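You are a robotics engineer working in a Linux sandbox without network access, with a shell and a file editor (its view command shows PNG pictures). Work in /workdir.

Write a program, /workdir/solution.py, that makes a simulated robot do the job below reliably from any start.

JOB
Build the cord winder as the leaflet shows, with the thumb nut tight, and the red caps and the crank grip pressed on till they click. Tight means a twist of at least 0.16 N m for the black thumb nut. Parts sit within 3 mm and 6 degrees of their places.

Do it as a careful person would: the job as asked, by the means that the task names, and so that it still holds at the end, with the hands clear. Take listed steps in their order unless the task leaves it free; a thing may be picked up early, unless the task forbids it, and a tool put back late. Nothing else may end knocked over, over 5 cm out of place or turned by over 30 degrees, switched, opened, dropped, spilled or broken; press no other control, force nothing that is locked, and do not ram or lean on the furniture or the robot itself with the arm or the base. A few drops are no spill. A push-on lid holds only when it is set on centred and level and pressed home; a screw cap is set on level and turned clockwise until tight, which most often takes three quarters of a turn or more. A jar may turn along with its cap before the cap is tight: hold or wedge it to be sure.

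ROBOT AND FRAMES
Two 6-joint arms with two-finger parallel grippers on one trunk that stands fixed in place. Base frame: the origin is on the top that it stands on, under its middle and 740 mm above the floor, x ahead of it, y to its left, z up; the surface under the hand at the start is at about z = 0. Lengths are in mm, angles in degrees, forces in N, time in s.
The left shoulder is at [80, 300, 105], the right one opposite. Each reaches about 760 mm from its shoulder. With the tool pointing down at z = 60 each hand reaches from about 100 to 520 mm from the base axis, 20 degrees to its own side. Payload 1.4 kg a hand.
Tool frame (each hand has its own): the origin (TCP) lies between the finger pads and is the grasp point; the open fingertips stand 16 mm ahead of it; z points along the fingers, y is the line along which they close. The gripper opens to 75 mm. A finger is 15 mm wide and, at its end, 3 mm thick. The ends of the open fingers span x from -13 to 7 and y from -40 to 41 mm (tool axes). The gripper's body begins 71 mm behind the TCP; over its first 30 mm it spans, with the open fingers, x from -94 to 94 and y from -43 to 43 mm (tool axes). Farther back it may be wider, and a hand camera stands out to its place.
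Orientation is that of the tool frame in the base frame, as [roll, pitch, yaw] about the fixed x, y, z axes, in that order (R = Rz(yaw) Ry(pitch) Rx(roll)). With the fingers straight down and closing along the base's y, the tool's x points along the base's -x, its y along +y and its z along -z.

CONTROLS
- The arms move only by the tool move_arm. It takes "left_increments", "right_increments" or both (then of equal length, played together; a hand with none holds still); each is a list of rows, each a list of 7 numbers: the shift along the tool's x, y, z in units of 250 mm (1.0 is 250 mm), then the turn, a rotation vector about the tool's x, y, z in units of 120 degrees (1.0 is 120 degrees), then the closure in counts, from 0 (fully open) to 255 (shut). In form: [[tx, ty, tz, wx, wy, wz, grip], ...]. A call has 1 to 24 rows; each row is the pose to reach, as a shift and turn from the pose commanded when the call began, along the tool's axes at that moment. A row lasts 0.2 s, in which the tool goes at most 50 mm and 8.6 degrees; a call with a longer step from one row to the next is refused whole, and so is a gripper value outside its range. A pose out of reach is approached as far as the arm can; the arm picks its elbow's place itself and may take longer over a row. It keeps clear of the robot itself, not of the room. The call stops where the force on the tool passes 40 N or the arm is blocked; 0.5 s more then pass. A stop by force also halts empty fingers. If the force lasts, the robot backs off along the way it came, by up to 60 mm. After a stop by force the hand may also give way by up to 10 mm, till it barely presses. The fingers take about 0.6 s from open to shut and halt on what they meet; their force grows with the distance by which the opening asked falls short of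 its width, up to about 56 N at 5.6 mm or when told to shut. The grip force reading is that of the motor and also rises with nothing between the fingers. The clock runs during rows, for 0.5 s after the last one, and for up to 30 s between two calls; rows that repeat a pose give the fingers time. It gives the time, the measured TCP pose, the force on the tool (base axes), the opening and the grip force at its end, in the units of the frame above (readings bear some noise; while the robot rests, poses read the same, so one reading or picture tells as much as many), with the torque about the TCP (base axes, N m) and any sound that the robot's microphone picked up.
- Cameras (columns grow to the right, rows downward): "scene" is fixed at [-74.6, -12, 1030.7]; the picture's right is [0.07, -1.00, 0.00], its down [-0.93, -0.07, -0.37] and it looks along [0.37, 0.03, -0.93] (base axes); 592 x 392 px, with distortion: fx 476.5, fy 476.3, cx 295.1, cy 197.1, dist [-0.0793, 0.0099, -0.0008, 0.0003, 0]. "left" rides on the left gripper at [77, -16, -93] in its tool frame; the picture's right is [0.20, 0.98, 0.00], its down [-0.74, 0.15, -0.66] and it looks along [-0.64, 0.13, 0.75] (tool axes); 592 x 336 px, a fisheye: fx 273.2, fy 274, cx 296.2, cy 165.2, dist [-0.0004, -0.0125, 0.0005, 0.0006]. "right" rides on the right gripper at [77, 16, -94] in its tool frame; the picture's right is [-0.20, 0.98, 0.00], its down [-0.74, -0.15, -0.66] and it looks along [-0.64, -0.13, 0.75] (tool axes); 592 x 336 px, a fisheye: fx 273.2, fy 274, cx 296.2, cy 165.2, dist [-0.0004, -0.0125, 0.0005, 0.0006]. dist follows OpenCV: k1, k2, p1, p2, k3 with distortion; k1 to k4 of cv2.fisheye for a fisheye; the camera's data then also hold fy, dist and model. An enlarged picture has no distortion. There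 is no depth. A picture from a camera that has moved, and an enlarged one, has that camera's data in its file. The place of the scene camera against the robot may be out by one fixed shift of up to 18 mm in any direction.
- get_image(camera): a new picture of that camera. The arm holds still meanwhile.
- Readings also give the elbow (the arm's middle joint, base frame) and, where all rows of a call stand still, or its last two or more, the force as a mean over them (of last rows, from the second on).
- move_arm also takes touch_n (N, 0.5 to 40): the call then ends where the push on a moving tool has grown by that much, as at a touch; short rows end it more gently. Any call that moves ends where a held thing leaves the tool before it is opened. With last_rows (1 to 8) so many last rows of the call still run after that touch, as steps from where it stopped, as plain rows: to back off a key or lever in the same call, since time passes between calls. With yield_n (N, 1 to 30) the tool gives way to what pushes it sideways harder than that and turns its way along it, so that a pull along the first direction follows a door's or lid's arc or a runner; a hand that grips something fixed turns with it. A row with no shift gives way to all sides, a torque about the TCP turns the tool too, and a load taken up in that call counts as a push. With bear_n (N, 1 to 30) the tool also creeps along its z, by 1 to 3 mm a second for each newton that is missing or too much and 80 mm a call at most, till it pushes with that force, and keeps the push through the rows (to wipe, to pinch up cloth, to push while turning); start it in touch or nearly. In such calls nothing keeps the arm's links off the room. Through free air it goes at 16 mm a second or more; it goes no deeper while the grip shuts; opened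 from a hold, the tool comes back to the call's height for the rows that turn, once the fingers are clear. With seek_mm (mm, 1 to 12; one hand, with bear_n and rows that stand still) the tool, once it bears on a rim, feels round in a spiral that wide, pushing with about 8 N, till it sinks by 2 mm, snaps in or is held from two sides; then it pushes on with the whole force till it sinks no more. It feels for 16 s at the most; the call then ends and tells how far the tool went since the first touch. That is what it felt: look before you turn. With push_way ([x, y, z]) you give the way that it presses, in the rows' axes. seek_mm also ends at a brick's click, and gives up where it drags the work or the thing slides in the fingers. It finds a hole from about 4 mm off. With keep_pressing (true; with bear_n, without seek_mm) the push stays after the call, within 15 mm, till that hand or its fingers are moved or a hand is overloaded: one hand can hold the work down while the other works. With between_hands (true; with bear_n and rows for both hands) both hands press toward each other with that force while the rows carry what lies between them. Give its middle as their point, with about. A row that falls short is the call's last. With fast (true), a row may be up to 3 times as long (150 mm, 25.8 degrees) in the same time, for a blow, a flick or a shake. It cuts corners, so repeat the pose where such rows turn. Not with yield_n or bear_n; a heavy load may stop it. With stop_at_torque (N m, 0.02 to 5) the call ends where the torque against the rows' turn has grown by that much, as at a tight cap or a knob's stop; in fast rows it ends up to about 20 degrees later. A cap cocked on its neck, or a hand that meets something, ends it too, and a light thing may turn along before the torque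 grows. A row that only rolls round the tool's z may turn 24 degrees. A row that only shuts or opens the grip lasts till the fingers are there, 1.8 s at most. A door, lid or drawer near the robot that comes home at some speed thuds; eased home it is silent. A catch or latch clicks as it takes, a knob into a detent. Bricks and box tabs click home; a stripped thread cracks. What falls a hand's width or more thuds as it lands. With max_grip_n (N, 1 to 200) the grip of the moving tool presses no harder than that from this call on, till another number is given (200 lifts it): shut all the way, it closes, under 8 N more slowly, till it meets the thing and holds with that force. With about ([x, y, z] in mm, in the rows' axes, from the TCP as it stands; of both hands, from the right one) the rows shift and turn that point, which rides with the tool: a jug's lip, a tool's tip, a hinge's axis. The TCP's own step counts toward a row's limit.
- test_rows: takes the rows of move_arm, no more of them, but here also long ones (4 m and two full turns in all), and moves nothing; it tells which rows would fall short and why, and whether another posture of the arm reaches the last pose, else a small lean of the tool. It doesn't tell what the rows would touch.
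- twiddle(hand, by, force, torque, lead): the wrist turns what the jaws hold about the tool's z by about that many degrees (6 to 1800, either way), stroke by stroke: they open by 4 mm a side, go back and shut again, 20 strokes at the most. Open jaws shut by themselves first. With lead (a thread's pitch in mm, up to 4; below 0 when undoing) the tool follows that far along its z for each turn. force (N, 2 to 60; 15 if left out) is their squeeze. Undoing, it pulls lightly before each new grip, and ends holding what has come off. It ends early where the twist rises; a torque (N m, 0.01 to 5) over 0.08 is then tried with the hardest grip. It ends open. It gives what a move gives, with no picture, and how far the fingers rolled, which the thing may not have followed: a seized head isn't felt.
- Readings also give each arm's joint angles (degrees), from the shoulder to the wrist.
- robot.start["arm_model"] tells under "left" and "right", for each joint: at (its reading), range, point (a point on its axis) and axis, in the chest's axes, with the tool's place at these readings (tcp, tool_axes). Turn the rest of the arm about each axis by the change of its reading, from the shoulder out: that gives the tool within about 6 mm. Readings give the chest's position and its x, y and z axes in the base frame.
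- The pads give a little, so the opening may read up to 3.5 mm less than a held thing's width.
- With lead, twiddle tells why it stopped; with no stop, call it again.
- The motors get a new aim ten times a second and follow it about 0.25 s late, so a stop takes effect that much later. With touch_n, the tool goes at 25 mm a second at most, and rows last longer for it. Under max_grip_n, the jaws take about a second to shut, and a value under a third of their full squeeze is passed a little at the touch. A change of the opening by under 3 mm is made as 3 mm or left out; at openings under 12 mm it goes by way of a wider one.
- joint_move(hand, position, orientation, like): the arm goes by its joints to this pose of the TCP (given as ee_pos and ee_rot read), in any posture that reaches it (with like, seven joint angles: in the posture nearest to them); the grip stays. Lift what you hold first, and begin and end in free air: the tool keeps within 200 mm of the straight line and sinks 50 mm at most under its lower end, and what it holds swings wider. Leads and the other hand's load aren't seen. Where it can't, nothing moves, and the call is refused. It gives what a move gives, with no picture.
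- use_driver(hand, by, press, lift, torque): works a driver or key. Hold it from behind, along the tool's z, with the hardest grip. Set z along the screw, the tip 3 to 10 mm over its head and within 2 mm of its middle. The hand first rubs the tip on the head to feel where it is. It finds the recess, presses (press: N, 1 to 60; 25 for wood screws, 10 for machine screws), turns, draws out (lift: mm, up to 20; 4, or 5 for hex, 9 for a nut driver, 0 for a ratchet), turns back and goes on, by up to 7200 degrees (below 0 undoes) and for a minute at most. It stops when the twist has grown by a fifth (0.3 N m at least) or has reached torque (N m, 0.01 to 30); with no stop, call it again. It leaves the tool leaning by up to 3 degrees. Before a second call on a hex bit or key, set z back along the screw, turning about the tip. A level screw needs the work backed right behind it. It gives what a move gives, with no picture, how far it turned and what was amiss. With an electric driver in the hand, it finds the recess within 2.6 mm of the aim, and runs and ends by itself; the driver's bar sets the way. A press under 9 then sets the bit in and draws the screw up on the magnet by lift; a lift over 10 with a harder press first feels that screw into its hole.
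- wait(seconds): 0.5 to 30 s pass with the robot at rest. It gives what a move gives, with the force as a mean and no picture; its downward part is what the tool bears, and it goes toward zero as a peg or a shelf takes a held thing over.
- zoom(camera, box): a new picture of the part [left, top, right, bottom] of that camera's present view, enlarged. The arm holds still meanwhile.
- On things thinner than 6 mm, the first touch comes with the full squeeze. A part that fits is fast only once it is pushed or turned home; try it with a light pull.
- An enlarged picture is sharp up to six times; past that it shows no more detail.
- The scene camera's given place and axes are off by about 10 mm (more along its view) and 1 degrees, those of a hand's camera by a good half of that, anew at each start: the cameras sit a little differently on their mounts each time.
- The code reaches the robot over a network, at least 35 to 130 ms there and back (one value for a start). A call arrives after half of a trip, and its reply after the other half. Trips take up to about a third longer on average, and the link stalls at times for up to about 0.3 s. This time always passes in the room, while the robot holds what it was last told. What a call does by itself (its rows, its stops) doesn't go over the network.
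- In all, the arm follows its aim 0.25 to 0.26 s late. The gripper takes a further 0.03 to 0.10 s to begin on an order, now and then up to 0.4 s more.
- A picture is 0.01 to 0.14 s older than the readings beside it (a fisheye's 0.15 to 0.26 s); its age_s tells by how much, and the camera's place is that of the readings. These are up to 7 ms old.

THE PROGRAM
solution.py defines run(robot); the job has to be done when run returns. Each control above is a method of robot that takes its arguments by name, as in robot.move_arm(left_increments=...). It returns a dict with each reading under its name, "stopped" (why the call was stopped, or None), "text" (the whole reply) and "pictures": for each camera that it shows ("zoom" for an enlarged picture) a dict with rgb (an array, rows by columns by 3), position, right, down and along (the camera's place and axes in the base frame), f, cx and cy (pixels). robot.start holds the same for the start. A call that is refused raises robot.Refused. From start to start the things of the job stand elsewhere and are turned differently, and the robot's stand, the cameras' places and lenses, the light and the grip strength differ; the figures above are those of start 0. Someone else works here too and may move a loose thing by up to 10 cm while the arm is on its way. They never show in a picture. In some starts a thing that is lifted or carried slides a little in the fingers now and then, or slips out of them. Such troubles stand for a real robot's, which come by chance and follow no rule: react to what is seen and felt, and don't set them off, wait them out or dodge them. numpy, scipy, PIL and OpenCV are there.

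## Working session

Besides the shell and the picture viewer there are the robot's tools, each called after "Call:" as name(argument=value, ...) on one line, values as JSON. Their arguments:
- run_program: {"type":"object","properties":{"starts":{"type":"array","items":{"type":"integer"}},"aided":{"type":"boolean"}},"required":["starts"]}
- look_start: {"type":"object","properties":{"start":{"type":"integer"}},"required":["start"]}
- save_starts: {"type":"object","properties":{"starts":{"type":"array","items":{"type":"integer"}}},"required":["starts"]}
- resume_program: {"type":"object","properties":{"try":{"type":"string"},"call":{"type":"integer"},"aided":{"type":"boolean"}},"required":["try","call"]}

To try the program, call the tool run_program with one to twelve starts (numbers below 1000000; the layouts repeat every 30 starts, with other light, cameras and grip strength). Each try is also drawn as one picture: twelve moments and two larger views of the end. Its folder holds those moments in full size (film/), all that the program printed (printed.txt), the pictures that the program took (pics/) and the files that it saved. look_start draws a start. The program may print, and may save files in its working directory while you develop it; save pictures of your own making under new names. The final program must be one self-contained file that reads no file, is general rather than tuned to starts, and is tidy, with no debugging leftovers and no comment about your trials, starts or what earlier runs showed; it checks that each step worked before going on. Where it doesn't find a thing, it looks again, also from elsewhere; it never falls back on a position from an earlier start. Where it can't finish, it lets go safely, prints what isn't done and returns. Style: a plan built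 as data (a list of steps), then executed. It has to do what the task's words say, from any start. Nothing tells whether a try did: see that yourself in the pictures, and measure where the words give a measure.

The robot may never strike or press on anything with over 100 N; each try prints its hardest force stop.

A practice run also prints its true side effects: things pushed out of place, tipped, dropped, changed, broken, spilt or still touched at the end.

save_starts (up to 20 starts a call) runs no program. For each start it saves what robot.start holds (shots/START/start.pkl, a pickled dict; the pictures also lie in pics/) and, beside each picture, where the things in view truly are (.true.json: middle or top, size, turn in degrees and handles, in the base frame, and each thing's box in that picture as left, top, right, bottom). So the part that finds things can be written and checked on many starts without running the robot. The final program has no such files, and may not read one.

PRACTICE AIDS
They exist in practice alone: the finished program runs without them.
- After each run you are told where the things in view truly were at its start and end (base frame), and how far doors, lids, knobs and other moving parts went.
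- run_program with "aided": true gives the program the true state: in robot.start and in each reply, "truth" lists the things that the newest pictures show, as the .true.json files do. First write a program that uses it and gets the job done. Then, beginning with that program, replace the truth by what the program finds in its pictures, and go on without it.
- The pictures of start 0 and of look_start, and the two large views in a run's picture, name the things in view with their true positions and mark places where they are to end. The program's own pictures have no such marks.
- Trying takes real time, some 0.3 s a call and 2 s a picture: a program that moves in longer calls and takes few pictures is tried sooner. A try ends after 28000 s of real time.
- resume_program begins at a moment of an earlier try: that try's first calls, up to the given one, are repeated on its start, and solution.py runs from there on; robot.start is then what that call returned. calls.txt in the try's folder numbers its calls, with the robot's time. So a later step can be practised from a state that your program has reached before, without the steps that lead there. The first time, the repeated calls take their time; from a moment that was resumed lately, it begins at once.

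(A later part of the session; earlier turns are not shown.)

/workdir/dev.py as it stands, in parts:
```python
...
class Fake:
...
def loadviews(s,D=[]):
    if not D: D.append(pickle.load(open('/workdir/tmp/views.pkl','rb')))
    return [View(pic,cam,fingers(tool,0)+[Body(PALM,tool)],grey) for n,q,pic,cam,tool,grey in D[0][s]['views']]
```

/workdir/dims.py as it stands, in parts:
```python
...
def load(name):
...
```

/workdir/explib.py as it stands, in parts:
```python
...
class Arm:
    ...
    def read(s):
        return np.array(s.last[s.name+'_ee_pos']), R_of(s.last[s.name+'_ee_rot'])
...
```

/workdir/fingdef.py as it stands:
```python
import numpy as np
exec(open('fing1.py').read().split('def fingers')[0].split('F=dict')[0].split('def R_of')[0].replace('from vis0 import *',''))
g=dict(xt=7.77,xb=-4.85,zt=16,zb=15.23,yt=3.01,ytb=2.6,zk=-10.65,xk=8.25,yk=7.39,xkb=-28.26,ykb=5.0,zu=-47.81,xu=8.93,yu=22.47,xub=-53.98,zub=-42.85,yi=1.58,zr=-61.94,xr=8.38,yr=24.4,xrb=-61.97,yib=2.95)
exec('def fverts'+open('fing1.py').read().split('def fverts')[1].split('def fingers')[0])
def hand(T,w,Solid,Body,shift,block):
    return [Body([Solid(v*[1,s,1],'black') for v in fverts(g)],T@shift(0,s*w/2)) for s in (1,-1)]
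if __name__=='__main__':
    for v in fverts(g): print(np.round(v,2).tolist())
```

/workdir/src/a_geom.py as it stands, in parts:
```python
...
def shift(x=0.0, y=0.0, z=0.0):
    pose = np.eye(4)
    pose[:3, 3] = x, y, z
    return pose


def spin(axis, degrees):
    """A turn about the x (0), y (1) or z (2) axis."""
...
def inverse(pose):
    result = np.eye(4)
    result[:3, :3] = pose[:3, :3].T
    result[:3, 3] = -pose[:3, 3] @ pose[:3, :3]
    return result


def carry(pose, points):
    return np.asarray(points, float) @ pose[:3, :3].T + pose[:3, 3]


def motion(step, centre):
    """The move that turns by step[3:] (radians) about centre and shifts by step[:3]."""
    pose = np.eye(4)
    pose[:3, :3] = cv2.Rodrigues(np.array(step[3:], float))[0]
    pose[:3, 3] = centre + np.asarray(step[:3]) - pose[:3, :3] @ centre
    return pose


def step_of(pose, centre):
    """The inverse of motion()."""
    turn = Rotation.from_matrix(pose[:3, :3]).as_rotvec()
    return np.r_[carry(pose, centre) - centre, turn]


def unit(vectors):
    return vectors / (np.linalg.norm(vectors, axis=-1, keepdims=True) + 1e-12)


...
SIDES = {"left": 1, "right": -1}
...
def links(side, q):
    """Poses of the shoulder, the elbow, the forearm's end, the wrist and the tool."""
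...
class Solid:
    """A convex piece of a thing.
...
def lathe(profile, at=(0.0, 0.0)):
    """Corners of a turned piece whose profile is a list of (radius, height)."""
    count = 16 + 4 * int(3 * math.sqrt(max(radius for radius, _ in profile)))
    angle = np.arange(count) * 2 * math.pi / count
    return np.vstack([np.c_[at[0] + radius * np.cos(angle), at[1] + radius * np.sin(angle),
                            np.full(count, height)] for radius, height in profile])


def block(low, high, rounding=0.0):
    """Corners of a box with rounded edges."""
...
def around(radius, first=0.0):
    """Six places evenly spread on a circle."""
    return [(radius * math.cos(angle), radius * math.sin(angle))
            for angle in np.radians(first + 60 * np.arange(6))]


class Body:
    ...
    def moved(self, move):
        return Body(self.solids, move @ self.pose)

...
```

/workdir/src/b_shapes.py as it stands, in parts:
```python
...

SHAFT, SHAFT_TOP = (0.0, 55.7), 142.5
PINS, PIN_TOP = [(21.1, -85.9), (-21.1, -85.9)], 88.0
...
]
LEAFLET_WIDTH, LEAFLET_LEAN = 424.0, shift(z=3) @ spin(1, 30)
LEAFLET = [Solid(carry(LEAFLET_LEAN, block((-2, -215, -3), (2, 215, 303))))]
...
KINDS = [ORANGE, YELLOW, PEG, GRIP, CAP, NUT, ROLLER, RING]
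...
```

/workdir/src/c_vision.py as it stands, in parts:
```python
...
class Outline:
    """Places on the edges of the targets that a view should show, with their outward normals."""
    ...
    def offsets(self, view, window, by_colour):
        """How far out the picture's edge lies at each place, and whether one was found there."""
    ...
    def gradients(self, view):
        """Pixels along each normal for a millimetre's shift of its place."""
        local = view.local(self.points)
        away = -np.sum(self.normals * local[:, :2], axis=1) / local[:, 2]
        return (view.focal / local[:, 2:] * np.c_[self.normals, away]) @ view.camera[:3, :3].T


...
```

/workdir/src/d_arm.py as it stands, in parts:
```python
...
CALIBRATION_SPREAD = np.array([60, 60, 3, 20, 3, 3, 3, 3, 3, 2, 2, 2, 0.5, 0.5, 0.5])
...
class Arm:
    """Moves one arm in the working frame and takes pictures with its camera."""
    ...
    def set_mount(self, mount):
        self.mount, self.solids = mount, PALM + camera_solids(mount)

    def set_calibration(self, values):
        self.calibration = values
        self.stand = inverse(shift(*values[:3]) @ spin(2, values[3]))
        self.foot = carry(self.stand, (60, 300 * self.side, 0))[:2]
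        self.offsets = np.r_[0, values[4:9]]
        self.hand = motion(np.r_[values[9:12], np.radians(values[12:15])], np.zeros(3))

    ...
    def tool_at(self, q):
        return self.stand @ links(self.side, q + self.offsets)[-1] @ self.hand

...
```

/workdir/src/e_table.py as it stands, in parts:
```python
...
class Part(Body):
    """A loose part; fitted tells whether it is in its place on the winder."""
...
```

View /workdir/tmp/a.png

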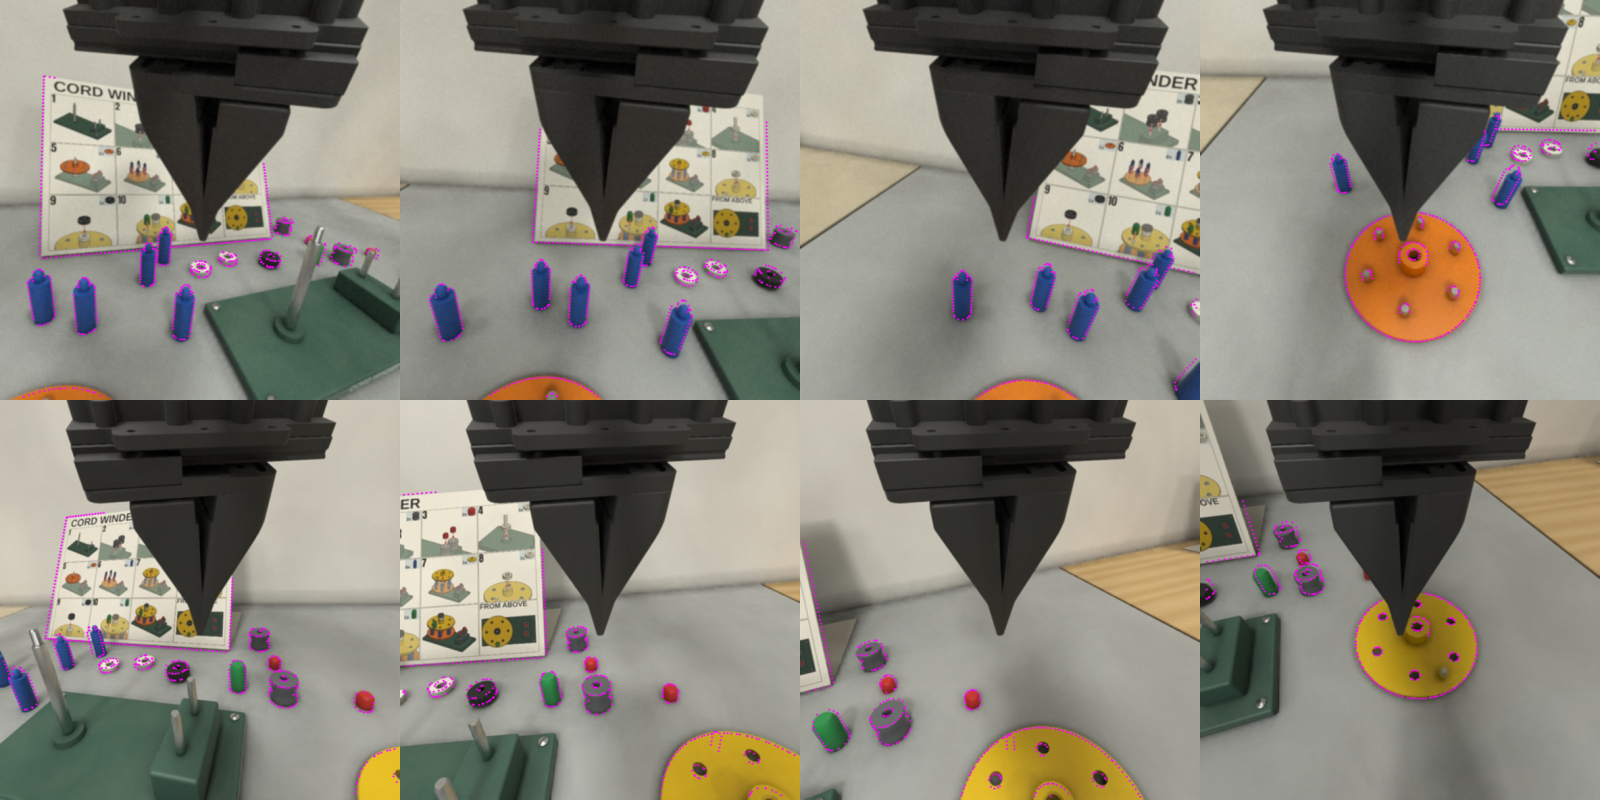

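```bash
cd /workdir && cat dims.py | head -70
```

```text
import sys,pickle
exec(open('src/a_geom.py').read()); exec(open('src/c_vision.py').read())
from PIL import Image
np.set_printoptions(precision=2,suppress=True,linewidth=200)
def campose(p):
    T=shift(*p['position']); T[:3,:3]=Rotation.from_matrix(np.array([p['right'],p['down'],p['along']]).T).as_matrix(); return T
def toolpose(r,h):
    T=shift(*r[h+'_ee_pos']); T[:3,:3]=Rotation.from_euler('xyz',r[h+'_ee_rot'],degrees=True).as_matrix(); return T
import fingdef
def H(r,z,at=(0,0)): return (lathe([(r-.5,z-.02),(r,z+.02)],at),'hole',False)
def lathe(profile,at=(0.,0.)):
    n=64 if max(r for r,_ in profile)<40 else 120; a=np.arange(n)*2*np.pi/n
    return np.vstack([np.c_[at[0]+r*np.cos(a),at[1]+r*np.sin(a),np.full(n,z)] for r,z in profile])
def cyl(r,z0,z1,b): return [(r-b,z0),(r,z0+b),(r,z1-b),(r-b,z1)]
def top(r,z,col): return (lathe([(r-.5,z-.02),(r,z+.01)]),col+'top',False)
SH={
'blue peg':(dict(b=.6,h=50.2,tr=5.1,tz=58.5,tt=3),lambda g:[(lathe(cyl(10,0,g['h'],g['b'])),'blue',False),(lathe([(g['tr'],45),(g['tr'],g['tz']),(g['tt'],62)]),'blue',False)]),
'white ring':(dict(b=.6,t=14.6),lambda g:[(lathe(cyl(15,0,10,g['b'])),'white',False)]),
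'grey roller':(dict(b=.6,w=15,z=6,hr=5),lambda g:[(lathe([(17-g['b'],0),(17,g['b']),(17,g['z']),(g['w'],15.01)]),'grey',False),(lathe([(g['w'],14.99),(17,30-g['z']),(17,30-g['b']),(17-g['b'],30)]),'grey',False),H(g['hr'],30)]),
'red cap':(dict(b=.5,z=13,r=6.8),lambda g:[(lathe([(9-g['b'],0),(9,g['b']),(9,g['z']),(g['r'],16)]),'red',False)]),
'green crank grip':(dict(b=.5,z=34,r=8),lambda g:[(lathe([(11-g['b'],0),(11,g['b']),(11,g['z']),(g['r'],40)]),'green',False)]),
'black thumb nut':(dict(z=6,r=17,hr=4.4),lambda g:[(lathe(cyl(g['r'],g['z'],18,.4)),'black',False),H(g['hr'],18)]),
'orange disc':(dict(t=8,hub=15,hr=6.6,R=52,sr=5,sz=23.5,st=3.5,sc=2),lambda g:[(lathe(cyl(75,0,g['t'],.7)),'orange',False),(lathe([(g['hub'],2),(g['hub'],31.3),(g['hub']-.7,32)]),'orange',False),H(g['hr'],32)]+[(lathe([(g['sr'],2),(g['sr'],g['sz']-g['sc']),(g['st'],g['sz'])],a),'steel',False) for a in around(g['R'],30)]),
'yellow disc':(dict(t=8,hub=15,hr=6.6,R=52,pr=5.7,cr=3.6,cz=26.5,C=61),lambda g:[(lathe(cyl(75,0,g['t'],.7)),'yellow',False),(lathe([(g['hub'],2),(g['hub'],27.3),(g['hub']-.7,28)]),'yellow',False),H(g['hr'],28)]+[H(g['pr'],g['t'],a) for a in around(g['R'],30)]+[(lathe([(g['cr'],2),(g['cr'],g['cz']-1),(g['cr']-.8,g['cz'])],(-g['C'],0)),'steel',False)]),
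}
def draw(v,o,m):
    im=v.image.astype(np.uint8).copy()
    for u,k in zip(o.pixels,m): cv2.circle(im,tuple(np.round(u*16).astype(int)),14,(255,0,255) if k else (0,255,255),-1,cv2.LINE_AA,4)
    return im
def load(name):
    out=[]
    for s in (0,7):
        L=pickle.load(open(f'runs/005_start{s}/log.pkl','rb')); import json
        th=[t for t in json.load(open(f'shots/{s}/pics/000_scene.true.json'))['things'] if t['name']==name]
        grey={h:table_grey([e for e in L if e['kind']=='pic' and e['hand']==h][0]['pic']['rgb']) for h in SIDES}
        for e in L:
            if e['kind']=='pic' and e['tag']==name:
                h=e['hand']; T=toolpose(e['read'],h); cam=campose(e['pic'])
                v=View(e['pic'],cam,fingdef.hand(T,e['read'][h+'_width'],Solid,Body,shift,block),grey[h])
                t=min(th,key=lambda t:np.linalg.norm(v.project(np.array(t['centre']))-296))
                out.append((v,shift(*t['centre'][:2])@spin(2,t['yaw']+90),np.array(t['centre'])))
    return out
def body(spec,T): return Body([Solid(*s) for s in spec],T)
ims=[]
for name in (sys.argv[1:] or SH):
    g,f=SH[name]; g=dict(g); D=[]
    for v,T,c in load(name):
        b=body(f(g),T); M=search(v,[b],v.hand,c,45,True); b=b.moved(M); c=carry(M,c)
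        M=search(v,[b],v.hand,c,6,True); b=b.moved(M); c=carry(M,c)
        col=b.solids[0].colour not in('white','grey','black')
        fits=[Fit([(v,[b.moved(motion([0,0,0,0,0,np.radians(a)],c))],v.hand)],c,[15,15,15,4,4,5],(24,16,10,6) if col else (),(5,4,3,2.5,2,2) if col else (14,10,8,6,5,4,3,2.5,2,2)) for a in ((-6,0,6) if 'disc' in name else (0,))]
        k=np.argmax([x.quality for x in fits]); F=fits[k]; b=b.moved(motion([0,0,0,0,0,np.radians((-6,0,6)[k] if 'disc' in name else 0)],c)).moved(F.move); D.append([v,b.pose,F])
    D=[d for d in D if d[2].quality>.4]; keys=list(g)
    for it,w in enumerate([4,4,3,3,2.5,2,2,2,2,2,2]):
        spec=f(g); dV=[[(a[0]-b[0])/.01 for a,b in zip(f({**g,k:g[k]+.01}),spec)] for k in keys]; B=body(spec,np.eye(4))
        Hh=np.eye(len(keys))*3.; bb=np.zeros(len(keys)); keep=[]
        for d in D:
            v,T,_=d; o=Outline(v,[B.moved(T)],v.hand,3); off,ok=o.offsets(v,w,False); gr=o.gradients(v); Jc=np.c_[gr,np.cross(o.points-T[:3,3],gr)]; Jg=np.zeros((len(off),len(keys)))
            for si in np.unique(o.solid):
                m=o.solid==si; e=B.solids[si].edges[o.edge[m].astype(int)]; t=(o.edge[m]%1)[:,None]
                for k in range(len(keys)): Jg[m,k]=np.sum((gr[m]@T[:3,:3])*(dV[k][si][e[:,0]]*(1-t)+dV[k][si][e[:,1]]*t),1)
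            wt=ok*np.clip(1-(off/w)**2,0,1)**2; d[2]=(o,wt,off); wt=wt/(w*w/4)
            A=np.linalg.inv(Jc.T@(Jc*wt[:,None])+np.diag([1/5**2]*3+[1/.03**2]*3)); C=Jc.T@(Jg*wt[:,None]); bc=Jc.T@(wt*off)
            keep.append((A,C,bc)); Hh+=Jg.T@(Jg*wt[:,None])-C.T@A@C; bb+=Jg.T@(wt*off)-C.T@A@bc
        x=np.linalg.solve(Hh,bb)
        for k,dx in zip(keys,x): g[k]+=dx
        for d,(A,C,bc) in zip(D,keep): d[1]=motion(A@(bc-C@x),d[1][:3,3])@d[1]
    print(name,{k:round(float(x),2) for k,x in g.items()},'sd',np.sqrt(np.diag(np.linalg.inv(Hh))),'q',np.array([d[2][1].mean() for d in D]),'lean',np.array([lean(d[1]) for d in D]),'med',np.median(np.abs(np.concatenate([d[2][2][d[2][1]>0] for d in D]))).round(2))
    for d in (D[0],D[-2]):
        u=d[2][0].pixels; c=(u.min(0)+u.max(0))/2; s=np.ptp(u,axis=0).max()*.58
```

```bash
cd /workdir && cat > ba.py <<'E'
exec(open('dev.py').read())
dbg=lambda *a:None
G=dict(X=65,Y=131,h=15,z0=0,r=3,bx=42,by0=-106,by1=-66,bz=47.5,br=3,sr=16,sz=20,Sy=55.7,Sr=6,Sz=128.5,Tr=3.9,Tz=142.5,Px=21.1,Py=-85.9,Pr=4,Pz=88,cx=54.5,cy=120.5,cr=4.5)
def plate(g):
    S=(0,g['Sy'])
    def blk(low,high,r):
        low,high=np.array(low,float),np.array(high,float)
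        signs=np.array([(x,y,z) for x in (-1,1) for y in (-1,1) for z in (-1,1)])
        fan=np.unique([np.roll(w,k) for w in ((1,0,0),(1,1,0),(1,.41,0),(.41,1,0),(1,1,1)) for k in range(3)],axis=0)
        return ((low+high)/2+signs[:,None]*((high-low)/2-r+unit(fan)*r)).reshape(-1,3)
    def la(profile,at):
        a=np.arange(40)*2*np.pi/40
        return np.vstack([np.c_[at[0]+r*np.cos(a),at[1]+r*np.sin(a),np.full(40,z)] for r,z in profile])
    return [(blk((-g['X'],-g['Y'],g['z0']),(g['X'],g['Y'],g['h']),g['r']),'plate'),(blk((-g['bx'],g['by0'],5),(g['bx'],g['by1'],g['bz']),g['br']),'plate'),
     (la([(g['sr'],8),(g['sr'],g['sz'])],S),'plate'),(la([(g['Sr'],10),(g['Sr'],g['Sz']-.7),(g['Sr']-.7,g['Sz'])],S),'steel'),(la([(g['Tr'],110),(g['Tr'],g['Tz']-.7),(g['Tr']-.7,g['Tz'])],S),'steel'),
     *[(la([(g['Pr'],35),(g['Pr'],g['Pz']-.7),(g['Pr']-.7,g['Pz'])],(s*g['Px'],g['Py'])),'steel') for s in (1,-1)],
     *[(la([(g['cr'],g['h']),(g['cr']-.5,g['h']+1.1),(2.2,g['h']+2.3)],(a*g['cx'],b*g['cy'])),'steel') for a in (1,-1) for b in (1,-1)]]
K={k.name:k for k in KINDS}
D=[]
for s in range(10):
    V=loadviews(s); th=json.load(open(f'shots/{s}/pics/000_scene.true.json'))['things']
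    for v in V: v.image=v.image.astype(np.float16)
    P=[Part(K[t['name']],shift(t['centre'][0]-333.7,t['centre'][1]+60.2)@spin(2,t['yaw']+90)) for t in th]
    D.append(dict(V=V,P=P,P0=[p.pose.copy() for p in P],rig=np.zeros(3),off=np.zeros((len(P),2))))
keys=list(G); fs=0
for it,w in enumerate([8,6,4,3,2.5,2,2,2,2]):
    spec=plate(G); dV=[[(a[0]-b[0])/.01 for a,b in zip(plate({**G,k:G[k]+.01}),spec)] for k in keys]; B=Body([Solid(*x) for x in spec],np.eye(4))
    ng=len(keys)+2; Hh=np.eye(ng)*1.; bb=np.zeros(ng); keep=[]; res=[]
    for d in D:
        nv,npn=len(d['V']),len(d['P']); n=nv*6+3+npn*2; H=np.zeros((n+ng,n+ng)); b=np.zeros(n+ng)
        for p,P0,o in zip(d['P'],d['P0'],d['off']): p.pose=shift(*(d['rig'][:2]+o))@spin(2,np.degrees(d['rig'][2]))@P0
        for vi,v in enumerate(d['V']):
            v.image=v.image.astype(np.float32); o=Outline(v,[B]+d['P'],v.hand,4); off,ok=o.offsets(v,w,False); v.image=v.image.astype(np.float16)
            gr=o.gradients(v); J=np.zeros((len(off),n+ng)); c=v.camera[:3,3]; J[:,vi*6:vi*6+6]=np.c_[gr,np.cross(o.points-c,gr)]
            own=np.repeat(np.arange(-1,npn),[len(x.solids) for x in [B]+d['P']])[o.solid]; m=own>=0
            J[m,nv*6:nv*6+3]=np.c_[gr[m,:2],np.cross(o.points[m],gr[m])[:,2]]
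            for a in (0,1): J[np.flatnonzero(m),nv*6+3+own[m]*2+a]=gr[m,a]
            for si in np.unique(o.solid[~m]):
                mm=o.solid==si; e=B.solids[si].edges[o.edge[mm].astype(int)]; t=(o.edge[mm]%1)[:,None]
                for k in range(len(keys)): J[mm,n+k]=np.sum(gr[mm]*(dV[k][si][e[:,0]]*(1-t)+dV[k][si][e[:,1]]*t),1)
            J[:,-2]=np.sum((o.pixels-v.middle)*o.normals,1)/100*(it>3); J[:,-1]=1*(it>2)
            off=off-G.get('bias',0)
            wt=ok*np.clip(1-(off/w)**2,0,1)**2; res.append(off[wt>0]); wt=wt/(w*w/4)*np.where(o.points[:,2]<3,.2,1)
            H+=J.T@(J*wt[:,None]); b+=J.T@(wt*off)
        pr=np.r_[np.tile([1/3**2]*3+[1/.01**2]*3,nv),1e-2,1e-2,1,np.full(npn*2,10/.3**2)]; b[nv*6+3:n]-=d['off'].ravel()*pr[nv*6+3:]
        A=np.linalg.inv(H[:n,:n]+np.diag(pr)); C=H[:n,n:]; keep.append((A,C,b[:n])); Hh+=H[n:,n:]-C.T@A@C; bb+=b[n:]-C.T@A@b[:n]
    x=np.linalg.solve(Hh,bb)*(it>1)
    for k,dx in zip(keys,x): G[k]+=dx
    G['bias']=G.get('bias',0)+x[-1]; fs+=x[-2]
    for d,(A,C,b) in zip(D,keep):
        y=A@(b-C@x); nv=len(d['V']); d['rig']+=y[nv*6:nv*6+3]; d['off']+=y[nv*6+3:].reshape(-1,2)
        for vi,v in enumerate(d['V']):
            M=inverse(motion(y[vi*6:vi*6+6],v.camera[:3,3])); v.camera=M@v.camera; v.hand=[h.moved(M) for h in v.hand]; v.focal*=1+x[-2]/100
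    print(it,np.median(np.abs(np.concatenate(res))).round(3),'fs%.2f'%fs,{k:round(float(a),2) for k,a in G.items()} if it in (4,8) else '',flush=True)
print(np.array([d['rig']*[1,1,57.3] for d in D]), np.std([d['off'] for d in D]))
pickle.dump([[v.camera for v in d['V']] for d in D],open('tmp/ba_cams.pkl','wb'))
E
time python3 ba.py
```

```text
0 1.425 fs0.00 
1 0.711 fs0.00 
2 0.56 fs0.00 
3 0.372 fs0.00 
4 0.281 fs0.07 {'X': 64.78, 'Y': 130.09, 'h': 14.96, 'z0': -1.94, 'r': 3.9, 'bx': 41.89, 'by0': -105.32, 'by1': -64.73, 'bz': 46.45, 'br': 3.43, 'sr': 14.93, 'sz': 20.52, 'Sy': 55.1, 'Sr': 6.09, 'Sz': 126.83, 'Tr': 3.85, 'Tz': 141.03, 'Px': 21.01, 'Py': -85.12, 'Pr': 4.07, 'Pz': 86.33, 'cx': 54.08, 'cy': 119.4, 'cr': 4.72, 'bias': -0.23}
5 0.251 fs0.08 
6 0.239 fs0.09 
7 0.237 fs0.09 
8 0.235 fs0.09 {'X': 64.99, 'Y': 130.13, 'h': 15.18, 'z0': -2.11, 'r': 4.52, 'bx': 41.89, 'by0': -105.33, 'by1': -64.75, 'bz': 46.46, 'br': 3.43, 'sr': 14.91, 'sz': 20.53, 'Sy': 55.01, 'Sr': 6.11, 'Sz': 126.75, 'Tr': 3.95, 'Tz': 140.79, 'Px': 21.02, 'Py': -85.09, 'Pr': 4.14, 'Pz': 86.24, 'cx': 54.03, 'cy': 119.09, 'cr': 4.91, 'bias': -0.24}
[[ 0.45 -0.25 -0.01]
 [ 0.66 -0.21  0.02]
 [ 0.47 -0.14 -0.02]
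 [ 0.63 -0.34 -0.02]
 [ 0.72 -0.05 -0.01]
 [ 0.61 -0.19  0.01]
 [ 0.51 -0.31 -0.01]
 [ 0.59 -0.07 -0.04]
 [ 0.53 -0.25  0.  ]
 [ 0.4  -0.24  0.02]] 0.14237567891526545
real	0m41.187s
user	1m18.146s
sys	0m2.316s
```

```bash
cd /workdir && python3 - <<'E'
p='/workdir/src/b_shapes.py'; s=open(p).read()
a=s.index('SHAFT, SHAFT_TOP'); b=s.index('LEAFLET_WIDTH')
s=s[:a]+'''SHAFT, SHAFT_TOP = (0.0, 55.0), 140.8
PINS, PIN_TOP = [(21.0, -85.0), (-21.0, -85.0)], 86.2
STUDS, STUD_TOP = around(52.0, 30), 23.5
CRANK, CRANK_TOP = (-60.6, 0.0), 26.5

PLATE = [
    Solid(block((-64.9, -130, -1.5), (64.9, 130, 15.1), 4.2), "plate"),
    Solid(block((-41.9, -105.2, 5), (41.9, -64.8, 46.4), 3.4), "plate"),
    Solid(lathe([(14.9, 8), (14.9, 20.4)], SHAFT), "plate"),
    Solid(lathe([(6, 10), (6, 126), (5.3, 126.7)], SHAFT), "steel"),
    Solid(lathe([(3.9, 110), (3.9, SHAFT_TOP - 0.7), (3.2, SHAFT_TOP)], SHAFT), "steel"),
    *[Solid(lathe([(4, 35), (4, PIN_TOP - 0.7), (3.3, PIN_TOP)], at), "steel") for at in PINS],
    *[Solid(lathe([(4.8, 15), (4.3, 16.2), (2.2, 17.4)], (x, y)), "steel") for x in (-54, 54) for y in (-119, 119)],
]
'''+s[b:]
open(p,'w').write(s)
E
cat > t6.py <<'E'
exec(open('dev.py').read())
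D=pickle.load(open('tmp/views.pkl','rb')); C=pickle.load(open('tmp/ba_cams.pkl','rb'))
data=[]
for s in range(10):
    for name in SIDES:
        a=Arm(Fake(s),name); cal,m=D[s]['cal'][name]; a.set_mount(m); a.set_calibration(cal)
        S=[(v[1],c) for v,c in zip(D[s]['views'],C[s]) if v[0]==name]
        data.append((a,S,cal))
def torque(side,q):
    L=links(side,q); sh,el,fo,wr,to=[l[:3,3] for l in L]; u=unit(np.r_[(to-sh)[:2]*0+L[0][:2,0],0])
    hand=carry(L[4],(-44,0,-110)); ms=[((sh+el)/2,1.),((el+fo)/2,1.),(wr,.4),(hand,.9)]
    return np.array([0,sum(m*(p-sh)@u for p,m in ms),sum(m*(p-el)@u for p,m in ms[1:]),sum(m*(p-fo)@u for p,m in ms[2:]),.9*(hand-wr)@L[3][:3,1]*side,0])/100
def res(a,S,x,g,n=None):
    a.set_calibration(x); out=[]
    for k,(q,c) in enumerate(S):
        d=np.sign(q-S[k-1][0]) if k else 0*q
        e=step_of(a.tool_at(q+g[:6]*torque(a.side,q)+g[6:12]*d)@a.mount@inverse(c),carry(c@inverse(a.mount),(0,0,0))); out.append(np.r_[e[:3],np.degrees(e[3:])*5])
    return np.array(out)
def fitall(g):
    R=[]
    for a,S,cal in data:
        r=least_squares(lambda x:np.r_[res(a,S,x,g).ravel()/.7,(x-np.r_[cal[:2],0,cal[3],np.zeros(11)])/CALIBRATION_SPREAD],cal,max_nfev=8); R.append((r.x,res(a,S,r.x,g),r.jac))
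    return R
g=np.zeros(12)
for it in range(3):
    R=fitall(g); E=np.vstack([r[1] for r in R]); print('rms',np.sqrt((E**2).mean(0)),'med',np.median(np.abs(E),0),g)
    H=np.eye(12)*4;b=np.zeros(12)
    for (a,S,cal),(x,e,J) in zip(data,R):
        Jg=np.array([(res(a,S,x,g+.01*np.eye(12)[k])-e).ravel()/.007 for k in range(12)]).T; Jg=np.vstack([Jg,np.zeros((15,12))])
        Jg=Jg-J@np.linalg.lstsq(J,Jg,rcond=None)[0]; H+=Jg.T@Jg; b-=Jg[:-15].T@e.ravel()/.7
    g=g+np.linalg.solve(H,b)
print(np.array([r[0] for r in R]))
print(np.sqrt(np.mean([r[1][:11]**2 for r in R],0)))
E
time python3 t6.py
```

```text
rms [0.62 0.43 1.11 1.61 0.99 0.88] med [0.34 0.29 0.73 1.27 0.68 0.54] [0. 0. 0. 0. 0. 0. 0. 0. 0. 0. 0. 0.]
rms [0.68 0.41 1.08 1.54 0.9  0.65] med [0.34 0.26 0.71 1.17 0.7  0.36] [ 0.    0.   -0.29  0.47 -0.93  0.   -0.12 -0.   -0.06 -0.05 -0.01 -0.06]
rms [0.69 0.42 1.08 1.53 0.9  0.64] med [0.35 0.26 0.74 1.15 0.72 0.36] [ 0.    0.01 -0.37  0.6  -1.16  0.   -0.12 -0.01 -0.05 -0.04 -0.01 -0.06]
[[323.14 -58.01   1.73   0.3    0.39   1.98   3.04   1.53   3.66   0.59  -0.23  -1.28  -0.45  -0.25  -0.09]
 [338.43 -66.37   0.02  -0.46   0.07   2.    -0.64   2.67  -1.11  -0.41   0.62  -2.45   0.07  -0.56  -0.06]
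 [351.06 -63.92  -1.08  -0.38   0.75   1.22  -4.41  -2.18  -1.28   0.73  -0.64  -2.23  -0.54  -0.33   0.07]
 [341.75 -60.45   0.59  -0.25  -0.53   1.78  -1.81   1.15   3.67   0.47   0.09  -0.98   0.15  -0.3    0.1 ]
 [337.91 -58.02  -0.36   0.47  -0.09   1.93  -0.49   1.55   2.33  -0.06   0.26  -0.97  -0.15  -0.15  -0.08]
 [330.37 -57.33   1.02  -0.29  -0.35   2.1    0.79   0.35   4.13  -0.13   0.    -1.04   0.09  -0.31   0.11]
 [331.56 -55.15   0.16   0.39  -0.05   2.5    0.53   1.81  -0.4   -0.14  -0.14  -1.73  -0.29  -0.41   0.02]
 [336.39 -66.96   0.32  -0.35   0.02   2.02  -0.36   2.71  -1.14  -0.41   0.38  -2.07   0.11  -0.48  -0.05]
 [330.29 -58.36   0.38   0.22   0.21   2.05   0.93   0.58  -0.75   0.51   0.    -1.97  -0.24  -0.25   0.02]
 [337.96 -64.38   0.02  -0.05   0.17   1.92  -0.95   1.23  -2.36  -0.43   0.58  -2.36   0.18  -0.53  -0.09]
 [336.69 -59.41  -0.24   0.36   0.13   1.76   0.03   1.34   2.99  -0.1   -0.09  -0.96  -0.12  -0.29  -0.08]
 [357.73 -64.72  -6.59  -0.68  -0.32   2.31  -5.95   1.78   2.86   1.29  -1.03   1.26   0.13  -0.19   0.13]
 [327.39 -61.81   0.5   -0.19   0.11   2.03   1.08  -0.3    0.23   0.08  -0.8   -1.19  -0.17  -0.31   0.03]
 [324.47 -62.98   2.04  -0.27  -0.02   2.14   2.14   1.14  -0.34  -0.38   0.27  -2.25   0.12  -0.26  -0.02]
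 [330.79 -56.47  -0.25   0.07   0.13   2.3    0.46   1.03  -1.51   0.02  -0.06  -1.6   -0.32  -0.3    0.04]
 [341.48 -65.7    0.3   -0.61   0.08   1.6   -1.08   2.68   0.08  -0.05   0.29  -1.92   0.06  -0.38  -0.01]
 [340.18 -61.07  -0.67  -0.03   0.23   1.45  -1.43  -0.08   1.22   0.67   0.1   -0.23  -0.24  -0.27  -0.04]
 [340.53 -59.12  -1.06   0.     0.15   1.62  -1.46   0.28   0.57   0.33   0.88  -1.41   0.25  -0.4   -0.03]
 [351.94 -61.04   0.01   0.31   0.19   1.52  -3.69   0.44   3.46   0.48   0.14  -1.35  -0.3   -0.34  -0.1 ]
 [339.6  -65.16  -0.45  -0.29  -0.05   1.8   -1.23   1.65  -2.48  -0.21  -0.07  -1.6    0.06  -0.36  -0.07]]
[[0.62 0.33 1.27 0.76 1.05 0.71]
 [0.36 0.31 0.33 1.29 0.78 0.44]
 [0.36 0.72 1.26 1.31 0.66 0.33]
 [0.55 0.37 1.43 0.92 0.79 0.49]
 [1.24 0.36 1.18 1.23 1.07 0.8 ]
 [1.22 0.3  1.09 0.91 0.92 0.33]
 [0.33 0.21 0.57 1.66 0.79 0.95]
 [0.25 0.33 0.47 0.84 0.62 0.59]
 [0.48 0.43 1.09 1.72 0.8  0.35]
 [0.8  0.56 1.66 2.76 1.21 0.52]
 [0.45 0.43 0.73 2.12 1.02 1.06]]
real	0m10.077s
user	0m10.038s
sys	0m0.188s
```

```bash
cd /workdir && cat > t6.py <<'E'
exec(open('dev.py').read())
D=pickle.load(open('tmp/views.pkl','rb')); C=pickle.load(open('tmp/ba_cams.pkl','rb'))
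data=[]
for s in range(10):
    for name in SIDES:
        a=Arm(Fake(s),name); cal,m=D[s]['cal'][name]; a.set_mount(m); a.set_calibration(cal)
        S=[(v[1],c) for v,c in zip(D[s]['views'],C[s]) if v[0]==name]
        a.set_calibration(least_squares(lambda x:(a.set_calibration(x),np.r_[np.ravel([step_of(a.tool_at(q)@m@inverse(c),carry(c@inverse(m),(0,0,0)))*[1,1,1,286,286,286] for q,c in S])/.7,(x-np.r_[cal[:2],0,cal[3],np.zeros(11)])/CALIBRATION_SPREAD])[1],cal).x)
        data.append((a,S))
def torque(side,q):
    L=links(side,q); sh,el,fo,wr,to=[l[:3,3] for l in L]; u=L[0][:3,0]
    hand=carry(L[4],(-44,0,-110)); ms=[((sh+el)/2,1.),((el+fo)/2,1.),(wr,.4),(hand,.9)]
    return np.array([0,sum(m*(p-sh)@u for p,m in ms),sum(m*(p-el)@u for p,m in ms[1:]),sum(m*(p-fo)@u for p,m in ms[2:]),.9*(hand-wr)@L[3][:3,1]*side,0])/100
W=np.array([1,1,1,286,286,286.])
blocks=[]
for a,S in data:
    cal=a.calibration.copy(); E=[];F={}
    def add(k,v): F.setdefault(k,[]).append(v)
    for k,(q,c) in enumerate(S):
        T=a.tool_at(q); p=T[:3,3]; E.append(step_of(T@a.mount@inverse(c),p)*W)
        Jq=np.array([step_of(a.tool_at(q+.01*e)@inverse(T),p)*W/.01 for e in np.eye(6)]).T
        Jc=[]
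        for e in np.eye(15): a.set_calibration(cal+.01*e); Jc.append(step_of(a.tool_at(q)@inverse(T),p)*W/.01)
        a.set_calibration(cal); add('cal',np.array(Jc).T*CALIBRATION_SPREAD)
        add('tilt',np.array([step_of(motion(np.r_[0,0,0,np.radians(e)],np.r_[a.foot,0]),p)*W for e in np.eye(3)[:2]]).T*[a.side,1])
        add('sag',(Jq*torque(a.side,q))[:,1:5]); add('lash',Jq*(np.sign(q-S[k-1][0]) if k else 0)*.3)
        add('gain',Jq*(q-np.array([20,20,90,60,90,0]))*.02)
        for n in (1,2,3,4): add('wave%d'%n,np.c_[Jq*np.sin(np.radians(q*n)),Jq*np.cos(np.radians(q*n))]*.5)
        L=[a.stand@l for l in links(a.side,q+a.offsets)]
        add('len',np.array([np.r_[l[:3,i]*(a.side if i==1 else 1),0,0,0] for l in L[:4] for i in range(3)]).T*2)
        add('twist',np.array([step_of(motion(np.r_[0,0,0,l[:3,i]*.005*a.side],l[:3,3]),p)*W for l in L[:4] for i in (0,2)]).T)
    blocks.append((np.ravel(E),{k:np.vstack(v) for k,v in F.items()},(cal-np.r_[cal[:2],0,cal[3],np.zeros(11)])/CALIBRATION_SPREAD))
def test(loc,glo):
    ng=sum(blocks[0][1][k].shape[1] for k in glo); H=np.eye(ng); b=np.zeros(ng); K=[]; ev=0
    for e,F,c in blocks:
        J=np.hstack([F[k] for k in ['cal']+loc]); e=e-F['cal']@c; S=J@J.T+.6**2*np.eye(len(e)); Si=np.linalg.inv(S); Jg=np.hstack([np.zeros((len(e),0))]+[F[k] for k in glo])
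        H+=Jg.T@Si@Jg; b+=Jg.T@Si@e; K.append((e,Si,Jg,J))
    g=np.linalg.solve(H,b); R=[]
    for e,Si,Jg,J in K:
        e=e-Jg@g; y=Si@e
        for k in range(0,len(e),6): R.append(np.linalg.solve(Si[k:k+6,k:k+6],y[k:k+6]))
    R=np.array(R); print(loc,glo,'LOO rms',np.sqrt((R**2).mean(0)),-g if len(g)<20 else '')
test([],[])
for k in blocks[0][1]:
    if k!='cal': test([k],[]); test([],[k])
E
time python3 t6.py
```

```text
[] [] LOO rms [0.86 0.59 1.27 2.04 1.17 0.97] []
['tilt'] [] LOO rms [0.81 0.49 0.49 0.84 0.84 0.67] []
[] ['tilt'] LOO rms [0.83 0.51 0.66 0.99 0.84 0.69] [ 0.07 -0.88]
['sag'] [] LOO rms [0.91 0.65 1.41 2.12 1.18 0.99] []
[] ['sag'] LOO rms [0.86 0.63 1.28 1.94 1.09 0.98] [ 0.03 -0.37  0.71 -0.76]
['lash'] [] LOO rms [1.11 0.7  1.38 2.11 1.27 0.93] []
[] ['lash'] LOO rms [0.96 0.58 1.3  1.96 1.1  0.75] [-0.38  0.03 -0.23 -0.27 -0.06 -0.26]
['gain'] [] LOO rms [1.04 0.6  1.32 2.34 1.28 1.2 ] []
[] ['gain'] LOO rms [0.86 0.66 1.27 1.99 1.1  0.97] [ 0.08 -0.17 -0.33 -0.25 -0.09  0.03]
['wave1'] [] LOO rms [1.   0.64 1.29 2.13 1.26 1.25] []
[] ['wave1'] LOO rms [0.87 0.74 1.21 1.79 1.07 0.92] [ 0.55 -0.07 -0.67  0.23 -5.62 -0.06  0.42 -1.69  0.88  0.65  0.07 -0.17]
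['wave2'] [] LOO rms [1.12 0.79 1.36 2.05 1.37 1.39] []
[] ['wave2'] LOO rms [0.92 0.8  1.21 1.69 1.1  0.91] [ 0.23 -0.04  0.52  0.42 -0.13 -0.13 -0.05 -0.52  0.15 -0.1   2.29 -0.06]
['wave3'] [] LOO rms [1.24 0.98 1.37 1.85 1.41 1.21] []
[] ['wave3'] LOO rms [0.97 0.81 1.19 1.66 1.11 0.86] [ 0.15 -0.06  0.03  0.07  1.06 -0.32 -0.11 -0.3  -0.44 -0.22  0.13 -0.01]
['wave4'] [] LOO rms [1.35 1.16 1.39 1.8  1.62 1.14] []
[] ['wave4'] LOO rms [0.97 0.85 1.17 1.64 1.11 0.82] [ 0.03 -0.06 -0.39 -0.09 -0.11 -0.27 -0.12 -0.26  0.04 -0.11 -0.63  0.02]
['len'] [] LOO rms [0.9  0.66 1.21 1.98 1.16 0.97] []
[] ['len'] LOO rms [0.79 0.64 1.08 1.95 1.15 0.97] [ 3.61 -0.25 -1.21  0.37 -0.25 -0.24 -3.56 -0.25 -0.46  0.46 -0.25  1.18]
['twist'] [] LOO rms [0.83 0.62 1.29 1.97 1.15 0.74] []
[] ['twist'] LOO rms [0.89 0.68 1.31 1.7  1.07 0.59] [ 2.07 -0.13  0.71  0.22  0.88 -0.67  0.31  5.65]
real	0m2.735s
user	0m2.733s
sys	0m0.161s
```

```bash
cd /workdir && python3 - <<'E'
s=open('t6.py').read()
s=s[:s.index('test([],[])')]+'''
test(['tilt'],['tilt'])
for k in blocks[0][1]:
    if k not in('cal','tilt'): test(['tilt',k],['tilt']); test(['tilt'],['tilt',k])
test(['tilt'],['tilt','lash','sag'])
for e,F,c in blocks:
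    J=np.hstack([F['cal'],F['tilt']]); x=np.linalg.solve(J.T@J+.25*np.eye(17),J.T@(F['cal']@c-e)); print(x*np.r_[CALIBRATION_SPREAD,1,1])
'''
open('t6.py','w').write(s)
E
python3 t6.py
```

```text
['tilt'] ['tilt'] LOO rms [0.81 0.49 0.49 0.84 0.84 0.67] [ 0.07 -0.82]
['tilt', 'sag'] ['tilt'] LOO rms [0.75 0.52 0.52 0.82 0.76 0.66] [ 0.05 -0.88]
['tilt'] ['tilt', 'sag'] LOO rms [0.74 0.5  0.46 0.77 0.72 0.66] [ 0.04 -0.87  0.05  0.07  0.19 -0.24]
['tilt', 'lash'] ['tilt'] LOO rms [0.77 0.52 0.55 0.85 0.81 0.56] [-0.   -0.85]
['tilt'] ['tilt', 'lash'] LOO rms [0.7  0.49 0.47 0.8  0.71 0.48] [-0.01 -0.85 -0.37  0.08 -0.11 -0.11 -0.25 -0.14]
['tilt', 'gain'] ['tilt'] LOO rms [0.84 0.56 0.49 0.81 0.78 0.72] [ 0.05 -0.9 ]
['tilt'] ['tilt', 'gain'] LOO rms [0.74 0.53 0.46 0.74 0.7  0.64] [ 0.03 -0.9  -0.04  0.26  0.   -0.37 -0.43  0.08]
['tilt', 'wave1'] ['tilt'] LOO rms [0.8  0.53 0.48 0.77 0.77 0.73] [ 0.06 -0.9 ]
['tilt'] ['tilt', 'wave1'] LOO rms [0.73 0.52 0.45 0.73 0.7  0.59] [ 0.04 -0.91  0.57  0.53  0.49 -0.58 -0.31  0.03  1.09  0.46 -0.09  0.65  1.02 -0.05]
['tilt', 'wave2'] ['tilt'] LOO rms [0.83 0.61 0.48 0.78 0.77 0.83] [ 0.05 -0.91]
['tilt'] ['tilt', 'wave2'] LOO rms [0.72 0.52 0.45 0.73 0.7  0.59] [ 0.04 -0.91  0.31  0.3  -0.07  0.2   0.54  0.    0.22  0.18 -0.16  0.39  0.21 -0.02]
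['tilt', 'wave3'] ['tilt'] LOO rms [0.85 0.67 0.5  0.83 0.79 0.83] [ 0.05 -0.9 ]
['tilt'] ['tilt', 'wave3'] LOO rms [0.72 0.51 0.46 0.74 0.7  0.58] [ 0.05 -0.9   0.23  0.23 -0.09  0.26  0.14 -0.03  0.02  0.15  0.07 -0.05 -0.37 -0.02]
['tilt', 'wave4'] ['tilt'] LOO rms [0.86 0.67 0.56 0.9  0.82 0.78] [ 0.05 -0.9 ]
['tilt'] ['tilt', 'wave4'] LOO rms [0.72 0.51 0.47 0.75 0.72 0.57] [ 0.05 -0.89  0.15  0.18  0.09  0.01 -0.32 -0.03 -0.08  0.14  0.07 -0.17 -0.12 -0.02]
['tilt', 'len'] ['tilt'] LOO rms [0.84 0.55 0.49 0.86 0.83 0.66] [ 0.05 -0.87]
['tilt'] ['tilt', 'len'] LOO rms [0.71 0.5  0.45 0.84 0.83 0.66] [ 0.06 -0.88 -0.46  0.09 -1.6   0.42  0.09 -0.15  0.4   0.09 -0.09  0.03  0.09  1.27]
['tilt', 'twist'] ['tilt'] LOO rms [0.84 0.5  0.49 0.84 0.84 0.63] [ 0.05 -0.82]
['tilt'] ['tilt', 'twist'] LOO rms [0.76 0.49 0.48 0.8  0.84 0.54] [ 0.05 -0.81  0.13  0.39  0.38  0.1   1.32 -0.61  0.21  1.6 ]
['tilt'] ['tilt', 'lash', 'sag'] LOO rms [0.65 0.47 0.44 0.75 0.67 0.48] [-0.03 -0.89 -0.37 -0.08 -0.09 -0.01 -0.24 -0.11  0.05  0.04  0.25 -0.65]
[-3.67 -1.73  5.57 -0.02  0.62 -0.15  3.67  1.04  3.95 -0.34  0.45 -1.6  -0.15  0.2  -0.13  0.29 -1.07]
[-2.98  0.17  2.18 -0.23  0.61  0.04 -0.23  2.39 -0.65 -0.23 -0.03 -1.49 -0.06  0.06 -0.02 -0.02 -1.24]
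[-4.29 -2.2   1.15  0.    1.14 -0.59 -4.09 -2.87 -0.88  0.05  0.26 -1.9  -0.33  0.08  0.01  0.31 -1.27]
[-0.62  0.21  3.58 -0.01 -0.43 -0.39 -1.27  1.05  3.78  0.2   0.16 -1.69  0.15 -0.05  0.1   0.04 -0.21]
[-1.84 -0.49  3.67  0.01  0.17 -0.42  0.24  1.31  2.5  -0.72  0.58 -1.41 -0.05  0.17 -0.1   0.04 -0.59]
[-1.57 -0.08  3.93 -0.09 -0.09  0.05  1.28  0.19  4.34 -0.45 -0.14 -1.42  0.06  0.09  0.13 -0.05 -0.6 ]
[-3.8  -1.22  3.51  0.03  0.31  0.47  1.09  1.31 -0.06 -0.85  0.58 -1.66 -0.06  0.05 -0.03  0.13 -1.18]
[-2.63 -0.18  2.49 -0.21  0.52  0.08  0.05  2.46 -0.73 -0.31 -0.34 -1.35  0.06  0.09 -0.   -0.08 -1.11]
[-2.8  -1.53  3.77 -0.01  0.36 -0.03  1.5   0.14 -0.51 -0.45  0.52 -2.46 -0.04  0.09 -0.01  0.27 -0.8 ]
[-3.    0.21  2.32 -0.21  0.72 -0.07 -0.52  0.92 -1.93 -0.28 -0.09 -1.57  0.08  0.05 -0.05 -0.01 -1.21]
[-2.32 -0.42  3.68  0.02  0.47 -0.57  0.76  1.05  3.18 -0.69  0.32 -1.16 -0.01  0.07 -0.1  -0.   -0.73]
[-0.    0.55 -6.39 -0.03 -0.34  0.59 -5.83  1.65  2.99  1.17 -0.96  1.19  0.21 -0.05  0.13  0.11 -0.02]
[-2.96 -0.71  4.52  0.03  0.44 -0.21  1.77 -0.69  0.49 -0.64 -0.34 -1.35  0.01  0.13  0.    0.04 -0.94]
[-2.06  0.49  4.96 -0.11  0.24  0.19  2.58  0.89 -0.05 -0.84 -0.1  -2.8   0.01  0.17  0.    0.1  -0.77]
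[-3.7  -1.09  3.5   0.04  0.52  0.19  1.06  0.57 -1.17 -0.65  0.64 -1.63 -0.06  0.19  0.    0.11 -1.18]
[-1.89 -0.84  3.13 -0.19  0.49 -0.36 -0.68  2.57  0.37 -0.18 -0.02 -2.02  0.07  0.13  0.01 -0.23 -0.84]
[-3.3  -0.95  2.56  0.03  0.61 -0.73 -0.81 -0.51  1.52  0.32  0.63  0.19 -0.05  0.17 -0.07  0.08 -1.03]
[-2.31  0.64  1.04 -0.14  0.48 -0.25 -1.15  0.01  0.94  0.17  0.51 -1.28  0.11  0.09  0.    0.11 -0.91]
[-3.16 -1.54  3.12 -0.    0.49 -0.55 -3.18 -0.02  3.75 -0.2   0.69 -1.27 -0.1   0.04 -0.14  0.22 -0.95]
[-1.42  0.14  2.14 -0.08  0.22 -0.25 -0.78  1.48 -2.25 -0.46 -0.34 -1.87  0.04 -0.02 -0.05  0.01 -0.56]
```

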